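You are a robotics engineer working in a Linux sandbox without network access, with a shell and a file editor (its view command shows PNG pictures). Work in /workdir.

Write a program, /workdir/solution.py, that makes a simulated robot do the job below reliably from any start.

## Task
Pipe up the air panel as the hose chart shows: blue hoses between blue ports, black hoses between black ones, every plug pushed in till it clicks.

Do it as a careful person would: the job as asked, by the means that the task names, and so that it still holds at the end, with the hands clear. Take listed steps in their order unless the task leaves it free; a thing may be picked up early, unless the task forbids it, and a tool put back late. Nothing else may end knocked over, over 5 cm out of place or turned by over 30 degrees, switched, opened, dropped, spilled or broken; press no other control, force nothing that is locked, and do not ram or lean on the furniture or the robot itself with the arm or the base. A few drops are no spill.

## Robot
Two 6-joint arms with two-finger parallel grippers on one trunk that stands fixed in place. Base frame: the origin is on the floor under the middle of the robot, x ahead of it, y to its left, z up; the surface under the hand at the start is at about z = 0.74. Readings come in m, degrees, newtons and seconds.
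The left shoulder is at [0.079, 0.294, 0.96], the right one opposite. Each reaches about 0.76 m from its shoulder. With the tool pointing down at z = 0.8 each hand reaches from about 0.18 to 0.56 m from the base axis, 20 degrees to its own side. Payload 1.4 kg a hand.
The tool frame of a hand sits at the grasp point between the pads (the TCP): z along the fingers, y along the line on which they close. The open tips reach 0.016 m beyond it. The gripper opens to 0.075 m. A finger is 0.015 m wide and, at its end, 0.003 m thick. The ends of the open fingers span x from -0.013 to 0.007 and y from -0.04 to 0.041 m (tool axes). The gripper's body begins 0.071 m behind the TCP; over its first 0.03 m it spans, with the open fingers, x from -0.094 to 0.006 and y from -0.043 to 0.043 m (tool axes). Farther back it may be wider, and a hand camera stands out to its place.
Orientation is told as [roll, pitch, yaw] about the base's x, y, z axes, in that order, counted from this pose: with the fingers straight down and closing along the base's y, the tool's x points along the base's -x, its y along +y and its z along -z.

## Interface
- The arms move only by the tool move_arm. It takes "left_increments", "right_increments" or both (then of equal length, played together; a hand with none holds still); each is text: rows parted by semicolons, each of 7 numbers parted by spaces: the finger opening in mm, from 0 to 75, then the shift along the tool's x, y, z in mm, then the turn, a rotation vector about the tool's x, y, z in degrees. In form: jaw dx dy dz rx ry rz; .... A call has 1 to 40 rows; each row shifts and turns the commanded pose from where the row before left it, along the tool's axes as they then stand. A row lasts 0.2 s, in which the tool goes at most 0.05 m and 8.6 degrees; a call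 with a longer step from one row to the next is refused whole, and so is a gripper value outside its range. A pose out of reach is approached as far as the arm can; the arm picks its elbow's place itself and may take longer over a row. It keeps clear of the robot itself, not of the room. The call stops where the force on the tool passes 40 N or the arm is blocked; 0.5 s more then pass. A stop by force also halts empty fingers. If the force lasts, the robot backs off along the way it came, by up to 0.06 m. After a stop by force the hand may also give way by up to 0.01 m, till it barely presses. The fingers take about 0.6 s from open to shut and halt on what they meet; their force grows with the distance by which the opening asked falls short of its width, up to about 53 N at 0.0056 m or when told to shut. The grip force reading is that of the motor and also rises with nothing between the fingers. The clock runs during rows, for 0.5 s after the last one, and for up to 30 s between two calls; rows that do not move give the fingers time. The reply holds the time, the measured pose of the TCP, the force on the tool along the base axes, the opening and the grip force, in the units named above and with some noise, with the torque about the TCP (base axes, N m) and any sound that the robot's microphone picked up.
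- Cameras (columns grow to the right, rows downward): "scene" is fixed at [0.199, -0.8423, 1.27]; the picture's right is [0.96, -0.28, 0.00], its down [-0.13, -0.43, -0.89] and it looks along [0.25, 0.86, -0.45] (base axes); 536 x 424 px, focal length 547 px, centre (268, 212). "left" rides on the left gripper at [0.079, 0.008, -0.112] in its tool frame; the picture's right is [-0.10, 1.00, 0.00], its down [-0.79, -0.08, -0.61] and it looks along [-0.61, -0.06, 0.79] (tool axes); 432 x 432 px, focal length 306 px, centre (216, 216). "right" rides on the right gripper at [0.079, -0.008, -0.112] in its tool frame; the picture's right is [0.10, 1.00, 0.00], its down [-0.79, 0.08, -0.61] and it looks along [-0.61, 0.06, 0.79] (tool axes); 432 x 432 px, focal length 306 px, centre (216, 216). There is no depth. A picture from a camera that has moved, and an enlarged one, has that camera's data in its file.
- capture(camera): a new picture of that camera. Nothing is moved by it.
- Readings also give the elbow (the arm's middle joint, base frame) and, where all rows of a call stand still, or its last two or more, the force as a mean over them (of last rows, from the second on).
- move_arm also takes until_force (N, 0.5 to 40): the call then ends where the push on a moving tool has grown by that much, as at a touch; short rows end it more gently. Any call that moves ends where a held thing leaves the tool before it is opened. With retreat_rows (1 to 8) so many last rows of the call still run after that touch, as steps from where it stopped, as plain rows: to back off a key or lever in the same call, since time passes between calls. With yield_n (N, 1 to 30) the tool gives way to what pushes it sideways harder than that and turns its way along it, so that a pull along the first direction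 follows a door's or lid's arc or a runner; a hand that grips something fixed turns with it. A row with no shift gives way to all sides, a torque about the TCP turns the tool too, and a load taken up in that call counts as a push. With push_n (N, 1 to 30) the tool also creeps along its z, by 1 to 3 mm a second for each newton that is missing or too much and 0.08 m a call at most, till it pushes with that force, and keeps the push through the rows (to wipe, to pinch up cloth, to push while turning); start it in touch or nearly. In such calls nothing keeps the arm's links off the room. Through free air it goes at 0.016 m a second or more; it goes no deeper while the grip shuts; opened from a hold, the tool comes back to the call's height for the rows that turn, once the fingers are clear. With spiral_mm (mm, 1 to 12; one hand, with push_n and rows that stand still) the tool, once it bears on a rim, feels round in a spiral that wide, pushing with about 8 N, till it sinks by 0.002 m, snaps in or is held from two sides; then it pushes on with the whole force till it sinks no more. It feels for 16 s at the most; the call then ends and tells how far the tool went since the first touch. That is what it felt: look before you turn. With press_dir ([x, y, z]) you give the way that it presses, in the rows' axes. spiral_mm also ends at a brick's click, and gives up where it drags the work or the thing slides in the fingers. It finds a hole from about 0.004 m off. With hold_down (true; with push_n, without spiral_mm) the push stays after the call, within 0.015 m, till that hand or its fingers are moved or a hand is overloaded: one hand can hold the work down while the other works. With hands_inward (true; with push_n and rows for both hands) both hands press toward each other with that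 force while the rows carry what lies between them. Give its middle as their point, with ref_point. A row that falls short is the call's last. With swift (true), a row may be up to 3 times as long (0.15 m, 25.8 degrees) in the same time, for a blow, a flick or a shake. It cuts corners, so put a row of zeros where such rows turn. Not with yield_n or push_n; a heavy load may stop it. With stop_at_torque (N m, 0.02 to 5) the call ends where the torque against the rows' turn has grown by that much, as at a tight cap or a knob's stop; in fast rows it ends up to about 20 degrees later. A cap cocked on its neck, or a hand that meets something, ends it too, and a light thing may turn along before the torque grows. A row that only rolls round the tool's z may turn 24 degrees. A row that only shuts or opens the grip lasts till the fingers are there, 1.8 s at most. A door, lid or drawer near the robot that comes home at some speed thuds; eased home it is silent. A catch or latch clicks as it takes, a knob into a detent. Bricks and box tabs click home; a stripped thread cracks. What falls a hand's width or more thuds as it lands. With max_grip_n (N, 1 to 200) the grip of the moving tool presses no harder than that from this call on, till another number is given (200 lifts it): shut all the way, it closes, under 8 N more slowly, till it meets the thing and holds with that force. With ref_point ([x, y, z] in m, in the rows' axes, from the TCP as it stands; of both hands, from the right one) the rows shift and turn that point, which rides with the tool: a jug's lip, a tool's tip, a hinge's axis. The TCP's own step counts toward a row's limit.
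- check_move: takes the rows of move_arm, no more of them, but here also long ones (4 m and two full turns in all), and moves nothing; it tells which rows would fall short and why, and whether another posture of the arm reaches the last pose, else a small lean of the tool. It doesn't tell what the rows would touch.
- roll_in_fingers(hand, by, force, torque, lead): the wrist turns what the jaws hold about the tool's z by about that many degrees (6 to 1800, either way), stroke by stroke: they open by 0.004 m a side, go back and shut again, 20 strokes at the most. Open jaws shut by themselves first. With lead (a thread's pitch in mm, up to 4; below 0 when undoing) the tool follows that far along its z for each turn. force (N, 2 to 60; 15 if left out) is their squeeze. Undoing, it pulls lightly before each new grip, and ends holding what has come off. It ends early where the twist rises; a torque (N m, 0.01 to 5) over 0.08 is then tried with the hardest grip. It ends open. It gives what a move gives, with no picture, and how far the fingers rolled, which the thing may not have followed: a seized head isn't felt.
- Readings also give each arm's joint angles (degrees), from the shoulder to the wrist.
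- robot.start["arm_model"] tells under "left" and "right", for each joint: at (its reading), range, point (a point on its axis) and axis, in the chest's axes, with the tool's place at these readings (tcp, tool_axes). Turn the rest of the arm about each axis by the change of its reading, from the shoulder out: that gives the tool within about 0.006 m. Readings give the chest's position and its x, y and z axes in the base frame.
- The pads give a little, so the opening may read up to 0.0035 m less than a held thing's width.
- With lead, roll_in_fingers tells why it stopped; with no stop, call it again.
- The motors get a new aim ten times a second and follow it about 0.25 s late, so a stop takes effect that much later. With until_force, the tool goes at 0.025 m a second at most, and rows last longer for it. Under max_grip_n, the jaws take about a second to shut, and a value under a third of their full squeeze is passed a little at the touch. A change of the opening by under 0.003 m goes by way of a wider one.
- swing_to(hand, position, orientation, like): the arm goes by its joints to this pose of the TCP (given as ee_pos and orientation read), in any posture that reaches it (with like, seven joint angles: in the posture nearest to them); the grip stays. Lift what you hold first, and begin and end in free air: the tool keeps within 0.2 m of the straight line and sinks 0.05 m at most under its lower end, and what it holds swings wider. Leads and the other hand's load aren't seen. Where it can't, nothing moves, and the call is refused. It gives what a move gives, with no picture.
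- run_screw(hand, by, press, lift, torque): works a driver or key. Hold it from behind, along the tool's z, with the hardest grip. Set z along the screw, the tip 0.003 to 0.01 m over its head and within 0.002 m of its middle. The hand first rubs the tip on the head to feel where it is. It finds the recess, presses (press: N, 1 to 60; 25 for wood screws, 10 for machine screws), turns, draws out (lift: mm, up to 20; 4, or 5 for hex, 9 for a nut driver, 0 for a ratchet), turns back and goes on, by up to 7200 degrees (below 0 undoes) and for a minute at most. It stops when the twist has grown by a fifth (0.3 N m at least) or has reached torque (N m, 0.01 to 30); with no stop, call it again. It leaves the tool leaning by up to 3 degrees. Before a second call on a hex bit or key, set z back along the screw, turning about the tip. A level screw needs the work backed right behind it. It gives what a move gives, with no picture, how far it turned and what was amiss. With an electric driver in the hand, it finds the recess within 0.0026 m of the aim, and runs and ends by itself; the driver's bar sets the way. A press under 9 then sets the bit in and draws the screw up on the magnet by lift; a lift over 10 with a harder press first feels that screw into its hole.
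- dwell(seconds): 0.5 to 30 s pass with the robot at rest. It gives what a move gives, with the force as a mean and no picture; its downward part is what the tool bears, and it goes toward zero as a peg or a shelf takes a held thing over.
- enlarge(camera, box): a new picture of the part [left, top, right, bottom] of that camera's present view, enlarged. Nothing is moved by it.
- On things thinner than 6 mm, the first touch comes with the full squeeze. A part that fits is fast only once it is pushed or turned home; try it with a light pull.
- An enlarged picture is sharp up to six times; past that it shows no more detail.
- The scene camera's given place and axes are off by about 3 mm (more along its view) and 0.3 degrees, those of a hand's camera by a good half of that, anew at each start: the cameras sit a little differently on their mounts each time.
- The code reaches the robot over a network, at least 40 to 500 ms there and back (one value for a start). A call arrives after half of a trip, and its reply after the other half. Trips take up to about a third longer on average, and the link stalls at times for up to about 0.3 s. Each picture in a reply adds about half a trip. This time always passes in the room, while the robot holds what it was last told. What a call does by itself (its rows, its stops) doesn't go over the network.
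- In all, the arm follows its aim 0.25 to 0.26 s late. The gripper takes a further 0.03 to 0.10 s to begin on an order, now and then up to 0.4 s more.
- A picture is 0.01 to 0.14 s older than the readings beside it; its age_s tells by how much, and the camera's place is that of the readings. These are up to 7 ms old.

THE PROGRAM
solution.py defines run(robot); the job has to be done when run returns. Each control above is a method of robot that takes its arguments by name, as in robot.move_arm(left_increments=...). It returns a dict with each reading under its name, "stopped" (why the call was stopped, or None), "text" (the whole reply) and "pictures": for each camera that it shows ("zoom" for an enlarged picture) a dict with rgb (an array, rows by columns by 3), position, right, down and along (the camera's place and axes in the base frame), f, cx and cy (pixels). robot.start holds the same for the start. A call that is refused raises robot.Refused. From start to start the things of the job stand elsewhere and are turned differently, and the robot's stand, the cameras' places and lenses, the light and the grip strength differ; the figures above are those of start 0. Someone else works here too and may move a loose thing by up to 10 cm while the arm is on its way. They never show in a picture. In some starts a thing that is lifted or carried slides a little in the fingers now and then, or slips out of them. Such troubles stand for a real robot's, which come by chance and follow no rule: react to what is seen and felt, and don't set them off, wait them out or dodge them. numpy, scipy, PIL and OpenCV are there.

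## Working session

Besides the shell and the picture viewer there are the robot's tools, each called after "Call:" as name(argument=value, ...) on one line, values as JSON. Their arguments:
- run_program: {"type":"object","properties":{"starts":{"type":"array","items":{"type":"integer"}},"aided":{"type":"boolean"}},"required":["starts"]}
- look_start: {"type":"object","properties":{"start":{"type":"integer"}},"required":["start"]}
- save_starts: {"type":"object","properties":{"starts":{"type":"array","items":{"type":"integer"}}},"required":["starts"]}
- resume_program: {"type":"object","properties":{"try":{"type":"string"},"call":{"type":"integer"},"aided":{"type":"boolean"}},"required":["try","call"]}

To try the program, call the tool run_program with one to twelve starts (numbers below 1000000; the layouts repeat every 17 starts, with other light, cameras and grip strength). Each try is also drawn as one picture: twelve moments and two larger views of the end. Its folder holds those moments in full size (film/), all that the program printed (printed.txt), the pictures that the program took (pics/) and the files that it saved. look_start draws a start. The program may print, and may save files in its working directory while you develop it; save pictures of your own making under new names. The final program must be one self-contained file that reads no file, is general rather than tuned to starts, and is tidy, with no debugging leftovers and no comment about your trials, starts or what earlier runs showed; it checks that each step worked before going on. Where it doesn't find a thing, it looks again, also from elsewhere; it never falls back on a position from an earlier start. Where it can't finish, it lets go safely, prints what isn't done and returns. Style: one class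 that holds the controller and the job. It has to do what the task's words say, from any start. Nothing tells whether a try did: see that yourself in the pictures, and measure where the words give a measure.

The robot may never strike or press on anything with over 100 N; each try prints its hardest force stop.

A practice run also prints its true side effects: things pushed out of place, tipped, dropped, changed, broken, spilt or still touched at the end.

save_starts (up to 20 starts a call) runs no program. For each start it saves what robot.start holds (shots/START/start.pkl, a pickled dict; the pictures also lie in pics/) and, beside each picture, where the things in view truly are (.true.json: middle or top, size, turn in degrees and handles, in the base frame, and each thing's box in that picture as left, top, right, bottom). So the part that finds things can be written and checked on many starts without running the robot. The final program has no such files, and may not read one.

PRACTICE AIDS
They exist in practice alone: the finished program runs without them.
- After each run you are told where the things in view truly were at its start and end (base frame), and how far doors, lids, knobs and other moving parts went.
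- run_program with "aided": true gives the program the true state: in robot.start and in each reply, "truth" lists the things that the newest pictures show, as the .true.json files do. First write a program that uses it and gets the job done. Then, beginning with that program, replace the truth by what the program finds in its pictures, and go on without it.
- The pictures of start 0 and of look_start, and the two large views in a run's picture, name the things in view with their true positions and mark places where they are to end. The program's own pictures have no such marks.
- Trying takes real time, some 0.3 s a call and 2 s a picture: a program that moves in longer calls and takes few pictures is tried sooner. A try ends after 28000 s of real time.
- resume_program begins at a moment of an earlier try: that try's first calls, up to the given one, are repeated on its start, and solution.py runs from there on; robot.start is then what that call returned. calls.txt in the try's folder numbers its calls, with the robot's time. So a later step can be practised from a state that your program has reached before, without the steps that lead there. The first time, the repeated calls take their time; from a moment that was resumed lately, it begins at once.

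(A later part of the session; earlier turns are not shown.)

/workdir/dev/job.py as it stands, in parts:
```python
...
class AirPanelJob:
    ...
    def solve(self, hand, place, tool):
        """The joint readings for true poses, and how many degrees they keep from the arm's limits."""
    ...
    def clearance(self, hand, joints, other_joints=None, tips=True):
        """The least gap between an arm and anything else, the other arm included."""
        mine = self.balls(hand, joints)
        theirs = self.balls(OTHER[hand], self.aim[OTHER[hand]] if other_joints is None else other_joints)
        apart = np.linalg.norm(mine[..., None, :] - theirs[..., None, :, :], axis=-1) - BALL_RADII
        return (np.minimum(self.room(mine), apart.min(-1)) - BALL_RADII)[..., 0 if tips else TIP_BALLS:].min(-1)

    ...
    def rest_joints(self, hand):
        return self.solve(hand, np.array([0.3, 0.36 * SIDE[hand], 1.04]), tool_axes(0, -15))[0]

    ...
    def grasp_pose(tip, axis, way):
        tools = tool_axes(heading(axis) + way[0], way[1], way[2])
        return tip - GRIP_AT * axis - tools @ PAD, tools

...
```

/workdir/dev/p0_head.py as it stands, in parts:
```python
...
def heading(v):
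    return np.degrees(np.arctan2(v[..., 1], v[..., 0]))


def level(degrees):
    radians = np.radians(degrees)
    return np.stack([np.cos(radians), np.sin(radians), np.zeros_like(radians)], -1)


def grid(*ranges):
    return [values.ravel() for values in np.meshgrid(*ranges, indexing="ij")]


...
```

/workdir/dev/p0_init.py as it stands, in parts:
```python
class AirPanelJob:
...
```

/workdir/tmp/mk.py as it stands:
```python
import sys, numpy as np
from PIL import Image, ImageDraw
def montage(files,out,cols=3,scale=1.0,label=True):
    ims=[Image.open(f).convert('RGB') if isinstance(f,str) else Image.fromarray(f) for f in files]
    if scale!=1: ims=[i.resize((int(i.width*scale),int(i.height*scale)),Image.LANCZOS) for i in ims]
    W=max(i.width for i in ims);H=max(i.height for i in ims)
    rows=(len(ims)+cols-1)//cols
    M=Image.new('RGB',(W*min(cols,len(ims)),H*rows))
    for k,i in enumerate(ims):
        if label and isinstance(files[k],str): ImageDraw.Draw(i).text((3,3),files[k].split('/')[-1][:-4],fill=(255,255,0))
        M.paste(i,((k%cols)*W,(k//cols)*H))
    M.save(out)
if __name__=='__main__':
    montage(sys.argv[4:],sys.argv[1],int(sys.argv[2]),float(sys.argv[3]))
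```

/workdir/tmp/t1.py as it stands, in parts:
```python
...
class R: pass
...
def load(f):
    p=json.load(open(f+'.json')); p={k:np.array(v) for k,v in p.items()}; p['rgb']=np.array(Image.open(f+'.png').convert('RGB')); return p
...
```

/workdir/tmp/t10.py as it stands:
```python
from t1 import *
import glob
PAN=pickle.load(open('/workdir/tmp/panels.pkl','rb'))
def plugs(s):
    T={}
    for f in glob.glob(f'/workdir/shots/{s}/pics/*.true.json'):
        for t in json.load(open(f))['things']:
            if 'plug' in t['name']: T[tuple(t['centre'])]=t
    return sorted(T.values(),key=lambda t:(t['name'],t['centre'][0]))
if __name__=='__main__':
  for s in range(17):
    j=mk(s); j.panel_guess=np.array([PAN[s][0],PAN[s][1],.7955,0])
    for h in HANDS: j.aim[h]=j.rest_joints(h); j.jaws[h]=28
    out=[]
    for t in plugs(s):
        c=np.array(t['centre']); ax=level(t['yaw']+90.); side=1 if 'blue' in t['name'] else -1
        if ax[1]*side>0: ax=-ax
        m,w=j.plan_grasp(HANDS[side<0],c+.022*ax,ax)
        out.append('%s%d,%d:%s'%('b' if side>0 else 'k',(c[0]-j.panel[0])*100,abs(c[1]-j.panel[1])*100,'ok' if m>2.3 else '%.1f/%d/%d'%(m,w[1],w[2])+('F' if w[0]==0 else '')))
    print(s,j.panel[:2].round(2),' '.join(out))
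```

View /workdir/runs/018_start2/film.png

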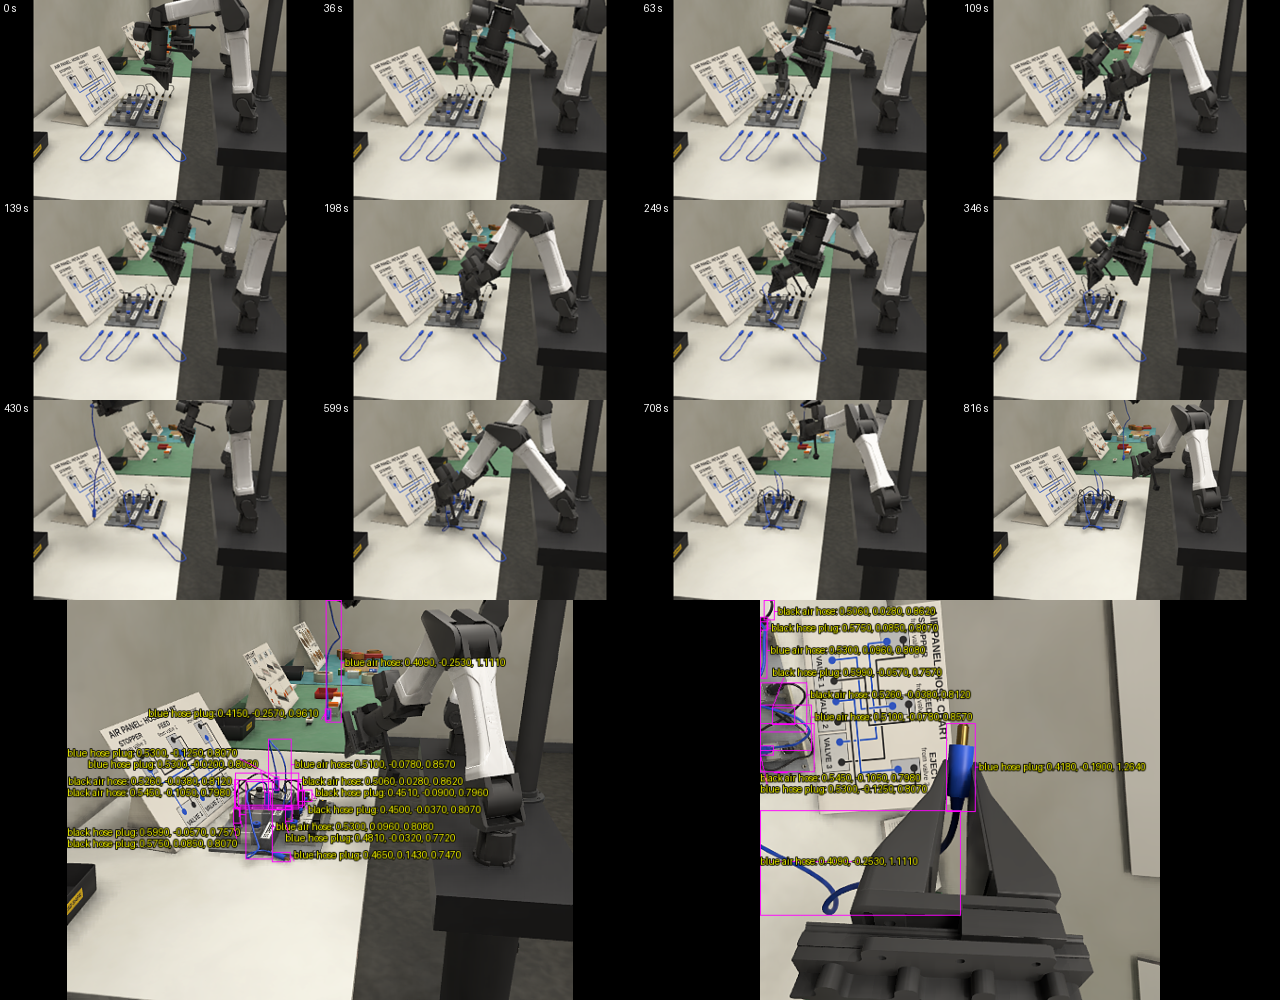

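```bash
cd /workdir && sed -n '105,118p' runs/018_start2/calls.log | cut -c1-190; ls runs/018_start2/pics | wc -l; ls runs/018_start2/pics | sed -n '60,75p'; cat > tmp/v.py <<'EOF'
import sys,pickle; sys.path.insert(0,'/workdir/tmp')
from mk import montage
import numpy as np, cv2
rec=pickle.load(open(f'/workdir/runs/{sys.argv[1]}/rec.pkl','rb')); a,b=int(sys.argv[2]),int(sys.argv[3]); st=int(sys.argv[4]) if len(sys.argv)>4 else 1
ims=[]
for n,c,p,q,t in [v for v in rec['V'] if a<=v[0]<=b][::st][:12]:
    im=np.ascontiguousarray(p['rgb'][::-1,::-1] if c!='scene' else p['rgb']).copy(); im=cv2.resize(im,(324,324),interpolation=cv2.INTER_AREA); cv2.putText(im,f'{n} {c}',(4,16),0,.55,(255,255,0),2); ims.append(im)
montage(ims,'/workdir/tmp/a.png',4)
EOF
python3 tmp/v.py 018_start2 106 157
```

```text
105 177.4 move_arm | r [0.421 0.219 0.921] lag [ 0.8 -1.5 -0.1] F [-4.5, -7.5, 0.8] w 11.6 
106 177.4 enlarge 
107 183.6 move_arm | l [0.455 0.067 0.894] lag [12.2 -5.2 13.3] F [1.6, -1.0, 5.9] w 11.4 | r [ 0.511 -0.027  0.868] lag [ -9.5  -2.2 -11.1] F [-1.5, 0.5, 0.6] w 11.6 
108 183.6 enlarge 
109 185.6 move_arm | l [0.456 0.063 0.863] lag [ 26.6 -14.   28.7] F [3.7, -2.1, 9.9] w 11.4 
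110 187.0 move_arm | l [0.453 0.064 0.856] lag [ 37.1 -23.3  36.6] F [3.5, -2.8, 11.4] w 11.4 
111 188.1 move_arm | l [0.449 0.069 0.85 ] lag [ 42.2 -26.6  38.2] F [5.5, -4.4, 12.2] w 11.4 
112 188.1 enlarge 
113 189.5 move_arm | l [0.445 0.071 0.842] lag [ 45.8 -29.   40.5] F [6.2, -4.9, 14.7] w 11.4 
114 190.4 move_arm | l [0.446 0.071 0.841] lag [ 49.5 -30.9  41.6] F [5.5, -6.3, 14.5] w 11.4 
115 191.4 move_arm | l [0.444 0.072 0.842] lag [ 49.8 -30.7  40.9] F [8.1, -5.4, 12.2] w 11.4 
116 191.4 enlarge 
117 192.6 move_arm | l [0.442 0.071 0.836] lag [ 49.6 -30.9  41.1] F [5.3, -5.5, 14.4] w 11.4 
118 193.5 move_arm | l [0.44  0.073 0.837] lag [ 51.4 -31.5  40. ] F [7.7, -6.0, 12.7] w 11.4 
280
090_zoom.png
092_zoom.json
092_zoom.png
098_right.json
098_right.png
104_left.json
104_left.png
106_zoom.json
106_zoom.png
109_zoom.json
109_zoom.png
114_zoom.json
114_zoom.png
121_right.json
121_right.png
123_zoom.json
```

View /workdir/tmp/a.png

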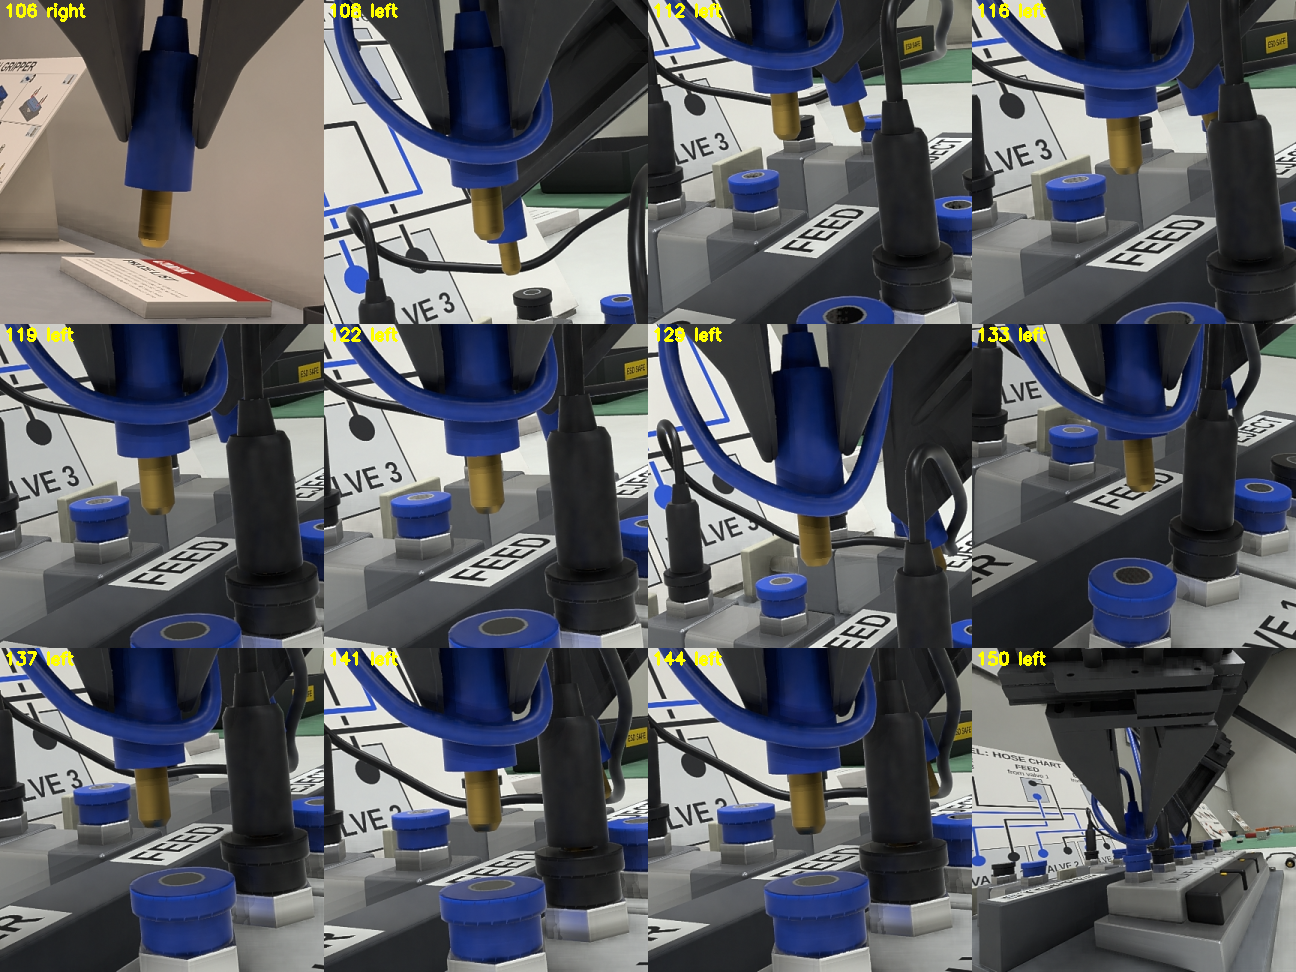

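```bash
cd /workdir && grep -v "held \(left\|right\) True\|   port" runs/018_start0/log.txt | cut -c1-150 | grep -n "" | grep -A14 "out of reach" | head -30;  grep -v "held \(left\|right\) True\|   port" runs/018_start0/log.txt | cut -c1-150 | tail -42 | grep -v "^  "; tail -5 runs/018_start0/calls.log | cut -c1-190; grep "pushed" runs/018_start[05]/log.txt | cut -d: -f2 | cut -c1-130; python3 tmp/v.py 018_start5 395 440 2
```

```text
72:EJECT blue: a pose is out of reach
73:#295 t497 STEP (2, 10) held ['right'] seated [0, 1, 3, 8, 9, 11]
74:#295 t497  meeting [ 0.405 -0.201  0.901] holder [ 0.413 -0.145  1.258] yaw 15 bend 89
75:#299 t505   hanging c [ 0.429 -0.196  0.945] err [ 2.2 -7.3  4. ] tilt 17/18 moved [17.9  5.  48.6]
76:#301 t510   hanging c [ 0.423 -0.192  0.943] err [-3.4 -2.6  2.4] tilt 18/18 moved [-7.   5.1 -1.5]
77:#303 t512   hanging c [ 0.429 -0.196  0.943] err [-2.5 -0.2  2.3] tilt 19/19 moved [ 6.5 -3.7  0.1]
78:#305 t513   hanging c [ 0.439 -0.208  0.945] err [-1.8 -0.2  2.9] tilt 19/19 moved [  9.9 -11.5   1.6]
79:#308 t516   hanging c [ 0.444 -0.217  0.949] err [-3.9 -2.2  3.3] tilt 19/18 moved [ 4.9 -9.   4.4]
80:#310 t518   hanging c [ 0.445 -0.222  0.95 ] err [-3.3 -2.1  2.9] tilt 18/18 moved [ 0.9 -5.1  0.5]
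81:#313 t520   hanging c [ 0.442 -0.221  0.95 ] err [-3.4 -3.1  4.2] tilt 17/17 moved [-2.7 -0.1  0.1]
82:#314 t522  grip left c [ 0.442 -0.221  0.95 ] err [-4.4 -4.1  3.2] tilt 17/17 w 0.0113
83:#315 t522 STEP (2, 10) held ['left', 'right'] seated [0, 1, 3, 8, 9, 11]
84:#316 t530  at ports {'left': 2, 'right': 10} {'left': -12, 'right': 47}
85:#328 t544   !! move_arm None snap
86:#330 t546  pushed left True calls 6 gap [-0.4  0.9  8.2] true miss (ahead,left) [-0.6 -0.1] tilt 2
#379 t634  grip left c [ 0.42  -0.208  0.906] err [-110.1 -133.5   99.1] tilt 3/0 w 0.0114
#380 t634   held left False tip [22.6  0.  23. ] ang 29.2 side -0.0 out 25.1 off -1.4 c [ 0.418 -0.21   0.906] err [-112.1 -135.1   99.3] tilt 3/0
#380 t634 STEP (5, 7) held ['left', 'right'] seated [0, 1, 2, 3, 8, 9, 10, 11]
#380 t634  meeting [0.405 0.259 0.901] holder [0.407 0.206 1.266] yaw -30 bend 79
Traceback (most recent call last):
Refused: row 1 steps farther than a row can; nothing moved
#382 t644 END seated [0, 1, 2, 3, 8, 9, 10, 11]
378 632.0 enlarge 
379 634.1 move_arm | l [ 0.412 -0.204  0.915] lag [-0.3 -1.5 -0.5] F [-0.8, 1.2, -0.5] w 11.4 
380 634.1 enlarge 
381 643.4 move_arm | l [0.416 0.246 1.202] lag [ 12.7  39.7 -64.9] F [18.6, 12.3, -13.3] w 11.3 | r [0.423 0.262 1.092] lag [ 38.3  25.9 125.3] F [-6.3, -19.3, 21.8] w 11.9 
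382 644.2 move_arm | l [0.416 0.247 1.202] lag [ 12.7  40.3 -64.8] F [17.6, 11.9, -14.4] w 11.3 | r [0.424 0.262 1.092] lag [ 39.6  25.7 125.5] F [-6.1, -14.8, 23.5] w 11.9 
#71 t123  pushed left True calls 6 gap [ 0.1 -0.4  7. ] true miss (ahead,left) [0.3 0.9] tilt 1
#91 t150  pushed right True calls 6 gap [-0.2 -0.6  6.8] true miss (ahead,left) [-0.2 -0.4] tilt 1
#135 t229  pushed left True calls 8 gap [ 0.8 -0.4  6.1] true miss (ahead,left) [-3.7  0.9] tilt 2
#150 t251  pushed right True calls 5 gap [-0.7  0.8  6.1] true miss (ahead,left) [ 0.7 -0. ] tilt 0
#207 t345  pushed left False calls 10 gap [-2.4 -0.3  7.7] 
#227 t366  pushed left True calls 7 gap [ 0.9 -0.8  6. ] true miss (ahead,left) [-2.   0.1] tilt 2
#244 t396  pushed right True calls 5 gap [ 0.8 -0.3  6.7] true miss (ahead,left) [-1.1  0.1] tilt 1
#330 t546  pushed left True calls 6 gap [-0.4  0.9  8.2] true miss (ahead,left) [-0.6 -0.1] tilt 2
#348 t576  pushed right True calls 6 gap [-0.   0.1  6.5] true miss (ahead,left) [-0.1 -0.1] tilt 0
#71 t139  pushed left True calls 6 gap [0.2 0.6 8.1] true miss (ahead,left) [ 0.3 -0.6] tilt 1
#94 t173  pushed right True calls 6 gap [0.2 0.2 5.9] true miss (ahead,left) [-0.9  0.8] tilt 1
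#143 t259  pushed left True calls 6 gap [0.7 1.5 7.3] true miss (ahead,left) [-0.2  0.6] tilt 0
#157 t282  pushed right True calls 6 gap [0.1 0.2 6.8] true miss (ahead,left) [-0.9  1. ] tilt 1
#201 t366  pushed left True calls 5 gap [-0.5  0.4  7.3] true miss (ahead,left) [ 0.6 -0.2] tilt 0
#225 t402  pushed right True calls 6 gap [0.1 0.1 6.4] true miss (ahead,left) [-0.1  0. ] tilt 1
#278 t494  pushed left True calls 6 gap [ 0.6 -0.7  7.1] true miss (ahead,left) [-0.6 -0.3] tilt 1
#299 t533  pushed right False calls 10 gap [ 0.1 -0.6  6.6] 
#315 t554  pushed right True calls 7 gap [0.3 0.8 6.6] true miss (ahead,left) [-0.   0.4] tilt 1
#367 t651  pushed left True calls 6 gap [-0.4 -0.3  6.9] true miss (ahead,left) [-0.6 -0.2] tilt 0
#391 t683  pushed right True calls 4 gap [-3.9 -3.7  7.5] true miss (ahead,left) [ 5.3 -0.4] tilt 3
```

View /workdir/runs/018_start5/film.png

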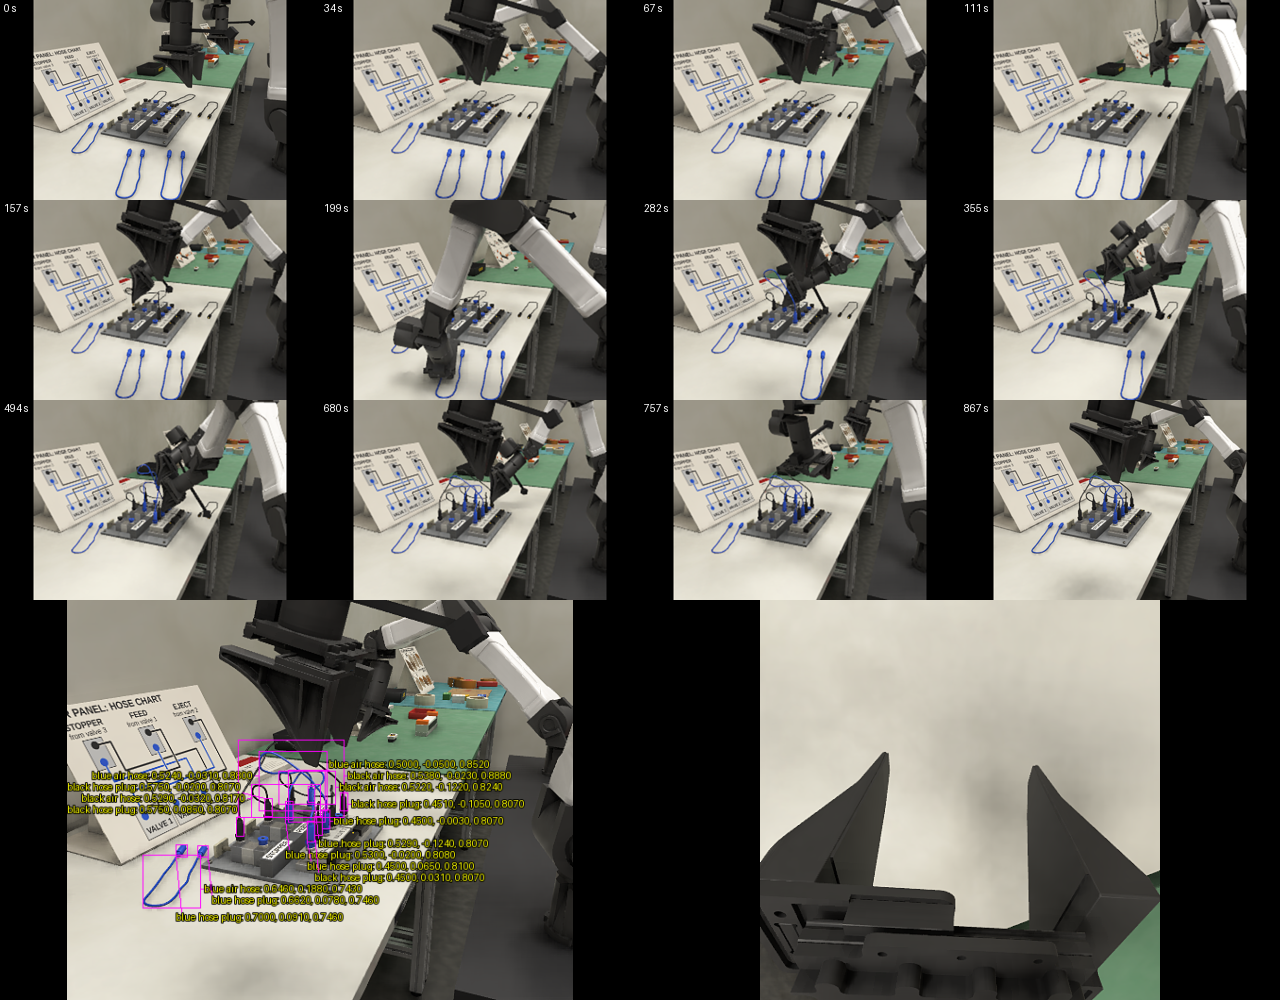

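```bash
cd /workdir && cat > tmp/t11.py <<'EOF'
from t10 import *
def state(run,n=None):
    rec=pickle.load(open(f'/workdir/runs/{run}/rec.pkl','rb'))
    r=R(); r.start=rec['start']; j=AirPanelJob(r); j.__dict__.update(rec['snaps'][n or max(rec['snaps'])]); return j,rec
if __name__=='__main__':
  j,rec=state('018_start5'); print(j.chart[0],heading(j.chart[1][:,0]))
  print([(n,t['centre'][2],t['tilt']) for n,c,p,q,T in rec['V'] for t in T or [] if 'plug' in t['name'] and np.linalg.norm(np.array(t['centre'])-[.45,.065,.81])<.012][::3])
  j.jaws['left']=28; j.aim['right']=j.rest_joints('right')
  for c,hd in (([.662,.078,.7475],-76),([.7,.091,.7475],-74)):
    c=np.array(c)-[.005,.005,0]
    for sk in (0,15,30,45):
        ax=level(float(hd+sk)); ways=np.column_stack(grid([180,0],np.arange(-50,51,10),np.arange(-48,49,6)))
        pl,T=j.grasp_pose(c+.022*ax,ax,ways.T); q,m=j.solve('left',pl,T); cl=j.clearance('left',q,tips=False); ok=(m>3)&(cl>0)
        o=np.argsort(abs(ways[:,2])+1000*~ok)[:4]; print(c,sk,[(ways[k].tolist(),round(m[k]),round(cl[k]*1000)) for k in o if ok[k]])
EOF
cd tmp && python3 t11.py; sed -n '134,147p' ../runs/018_start5/calls.log | cut -c1-150
```

```text
[ 0.7606 -0.0367  0.7415] 86.0
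[(143, 0.807, 0), (151, 0.807, 0), (164, 0.807, 0), (180, 0.807, 0), (188, 0.807, 0), (196, 0.807, 0), (209, 0.807, 0), (219, 0.807, 0), (232, 0.807, 0), (245, 0.807, 0), (253, 0.807, 0), (261, 0.809, 10), (272, 0.809, 10), (286, 0.809, 12), (304, 0.809, 9), (320, 0.81, 1), (326, 0.81, 1), (332, 0.81, 1), (346, 0.81, 1), (353, 0.81, 1), (361, 0.81, 1), (375, 0.81, 1), (387, 0.81, 1), (398, 0.81, 1), (404, 0.81, 1), (411, 0.81, 1), (420, 0.81, 1), (426, 0.81, 1), (433, 0.81, 1), (442, 0.81, 1), (448, 0.81, 1), (455, 0.81, 1), (464, 0.81, 1), (470, 0.81, 1), (477, 0.81, 1)]
[0.657  0.073  0.7475] 0 []
[0.657  0.073  0.7475] 15 []
[0.657  0.073  0.7475] 30 [([0, -40, -6], 6, 5), ([0, -50, -18], 23, 3), ([0, -50, -24], 12, 6)]
[0.657  0.073  0.7475] 45 [([0, -40, -12], 21, 2), ([0, -40, -18], 15, 10), ([0, -50, -18], 42, 1), ([0, -40, -24], 8, 12)]
[0.695  0.086  0.7475] 0 [([0, -50, 18], 15, 7), ([0, -40, 24], 19, 12), ([0, -50, 24], 29, 6), ([0, -40, 30], 32, 3)]
[0.695  0.086  0.7475] 15 [([0, -50, 6], 9, 10), ([0, -50, 12], 24, 9), ([0, -50, 18], 33, 7), ([0, -40, 18], 15, 15)]
[0.695  0.086  0.7475] 30 [([0, -50, 0], 21, 11), ([0, -50, -6], 11, 10), ([0, -50, 6], 28, 10), ([0, -40, 12], 6, 19)]
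[0.695  0.086  0.7475] 45 [([0, -50, 0], 31, 11), ([0, -50, -6], 28, 10), ([0, -50, 6], 34, 10), ([0, -50, -12], 25, 9)]
134 247.2 move_arm | l [0.437 0.072 0.834] lag [ 0.9 -1.1 -0.3] F [4.3, -2.7, -2.7] w 11.6 
135 247.2 enlarge 
136 248.8 move_arm | l [0.439 0.072 0.836] lag [-1.6 -2.7 -0.8] F [0.1, 0.5, -4.3] w 11.6 
137 248.8 enlarge 
138 251.3 move_arm | l [0.438 0.07  0.824] lag [-2.  -2.2  1.7] F [-1.9, 1.8, 6.9] w 11.6 
139 253.3 move_arm | l [0.438 0.072 0.822] lag [ 8.1 -8.3 11.5] F [-1.0, 0.1, 7.7] w 11.6 
140 255.1 move_arm | l [0.437 0.071 0.817] lag [ 13.8 -13.1  17.4] F [-3.8, 2.5, 10.8] w 11.6 
141 257.0 move_arm | l [0.436 0.072 0.813] lag [ 18.1 -16.4  23.8] F [-7.3, 5.2, 22.0] w 11.6 snap
142 259.1 move_arm | l [0.438 0.07  0.815] lag [-0.6 -3.6  4.1] F [-6.2, 5.3, 12.7] w 11.6 
143 259.1 capture 
144 261.2 move_arm | l [0.438 0.071 0.812] lag [-0.5 -2.7  1.1] F [-1.3, 1.2, 2.7] w 27.7 
145 263.2 move_arm | l [0.415 0.106 0.839] lag [ 2.2 -1.  -1.3] F [5.1, -1.7, -2.9] w 27.7 
146 267.4 move_arm | l [0.302 0.359 1.037] lag [ 1.9 -1.  -2.8] F [-0.3, -0.8, -2.4] w 27.7 
147 267.4 enlarge 
```

```bash
cd /workdir && awk '$1>=252 && $1<=282' runs/018_start5/calls.log | grep -v enlarge | cut -c1-190; grep "^#2[5-7]" runs/018_start5/log.txt | cut -c1-160 | grep -v "held \(left\|right\) True\|hanging"; python3 tmp/v.py 018_start5 253 290
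```

```text
252 457.9 move_arm | r [0.409 0.202 0.922] lag [ 0.6 -1.8 -6.6] F [3.9, 8.6, -0.3] w 39.6 
254 460.4 move_arm | r [0.409 0.203 0.924] lag [ 0.9 -1.2 -5.1] F [-0.5, -0.7, -0.5] w 11.6 
256 467.7 move_arm | l [ 0.435 -0.008  0.883] lag [0.2 0.1 2.8] F [0.1, -1.8, 2.3] w 11.5 | r [ 0.508 -0.13   0.877] lag [-9.6  7.6 -5. ] F [5.1, 5.7, -1.8] w 11.6 
258 470.0 move_arm | l [ 0.436 -0.008  0.848] lag [ 2.  -0.2  4.4] F [0.6, -0.7, 2.5] w 11.5 
259 471.3 move_arm | l [ 0.434 -0.008  0.846] lag [1.9 0.5 0.3] F [3.0, -4.6, -1.1] w 11.5 
260 472.5 move_arm | l [ 0.434 -0.006  0.847] lag [3.8 0.1 2.6] F [-0.6, 1.2, -3.3] w 11.5 
262 474.4 move_arm | l [ 0.432 -0.007  0.838] lag [ 1.3 -0.1  4.7] F [0.6, 0.1, 2.8] w 11.5 
263 475.6 move_arm | l [ 0.433 -0.006  0.837] lag [3.1 1.9 5.7] F [-1.5, 1.6, 2.4] w 11.5 
265 477.3 move_arm | l [ 0.432 -0.006  0.834] lag [3.5 2.9 1. ] F [3.3, -5.3, -1.9] w 11.5 
266 478.5 move_arm | l [ 0.432 -0.006  0.835] lag [ 2.4 -0.  -0.6] F [5.1, -6.5, -3.0] w 11.5 
267 479.7 move_arm | l [ 0.431 -0.005  0.835] lag [ 3.6 -1.9  1. ] F [1.8, -0.5, -4.1] w 11.5 
269 481.4 move_arm | l [ 0.434 -0.007  0.837] lag [5.4 0.1 6. ] F [-3.8, 4.8, 0.5] w 11.5 
270 482.8 move_arm | l [ 0.433 -0.008  0.836] lag [ 5.5 -0.7  6.1] F [-4.0, 3.9, 1.6] w 11.5 
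271 484.0 move_arm | l [ 0.433 -0.007  0.836] lag [ 4.1 -2.4  4.7] F [-0.2, -1.1, 1.1] w 11.5 
273 486.3 move_arm | l [ 0.434 -0.005  0.825] lag [ 4.1 -0.4  4.9] F [-3.4, 3.9, 5.2] w 11.5 
274 488.4 move_arm | l [ 0.431 -0.007  0.822] lag [14.4 -3.9 14.9] F [-3.2, 4.9, 4.3] w 11.5 
275 490.2 move_arm | l [ 0.431 -0.005  0.818] lag [20.4 -6.6 22.4] F [-0.2, -0.6, 12.1] w 11.5 
276 491.9 move_arm | l [ 0.431 -0.005  0.813] lag [25.9 -8.4 27.2] F [-3.4, 3.8, 14.4] w 11.5 snap
277 493.9 move_arm | l [ 0.433 -0.005  0.816] lag [ 5.8 -0.7  8.1] F [-0.8, -1.9, 5.0] w 11.5 
278 493.9 capture 
279 496.0 move_arm | l [ 0.432 -0.006  0.815] lag [ 5.1 -1.4  7. ] F [-4.3, 5.0, 2.2] w 27.6 
280 498.2 move_arm | l [ 0.389 -0.006  0.837] lag [ 3.6 -3.4  1.4] F [3.4, -5.3, -2.2] w 27.7 
281 505.9 move_arm | l [0.302 0.36  1.043] lag [ 1.9 -0.2  3.2] F [1.2, -0.6, 1.7] w 27.7 
#254 t460  grip right c [0.416 0.209 0.91 ] err [ 3.7 -4.9  3.4] tilt 3/3 w 0.0116
#255 t460 STEP (2, 10) held ['left', 'right'] seated [0, 1, 3, 8, 9, 11]
#256 t468  at ports {'left': 2, 'right': 10} {'left': 2, 'right': 47}
#261 t472   port (array([ 0.4444, -0.0065,  0.7976]), array([-0.3,  1.2,  0.6]))
#264 t476   port (array([ 0.4456, -0.0061,  0.7962]), array([ 1.2,  0.4, -1.4]))
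#268 t480   port (array([ 0.4457, -0.0073,  0.7973]), array([ 0.6, -1.1,  0.7]))
#272 t484   port (array([ 0.4465, -0.0055,  0.7964]), array([ 0.9,  1.8, -0.8]))
#276 t492   !! move_arm None snap
#278 t494  pushed left True calls 6 gap [ 0.6 -0.7  7.1] true miss (ahead,left) [-0.6 -0.3] tilt 1
```

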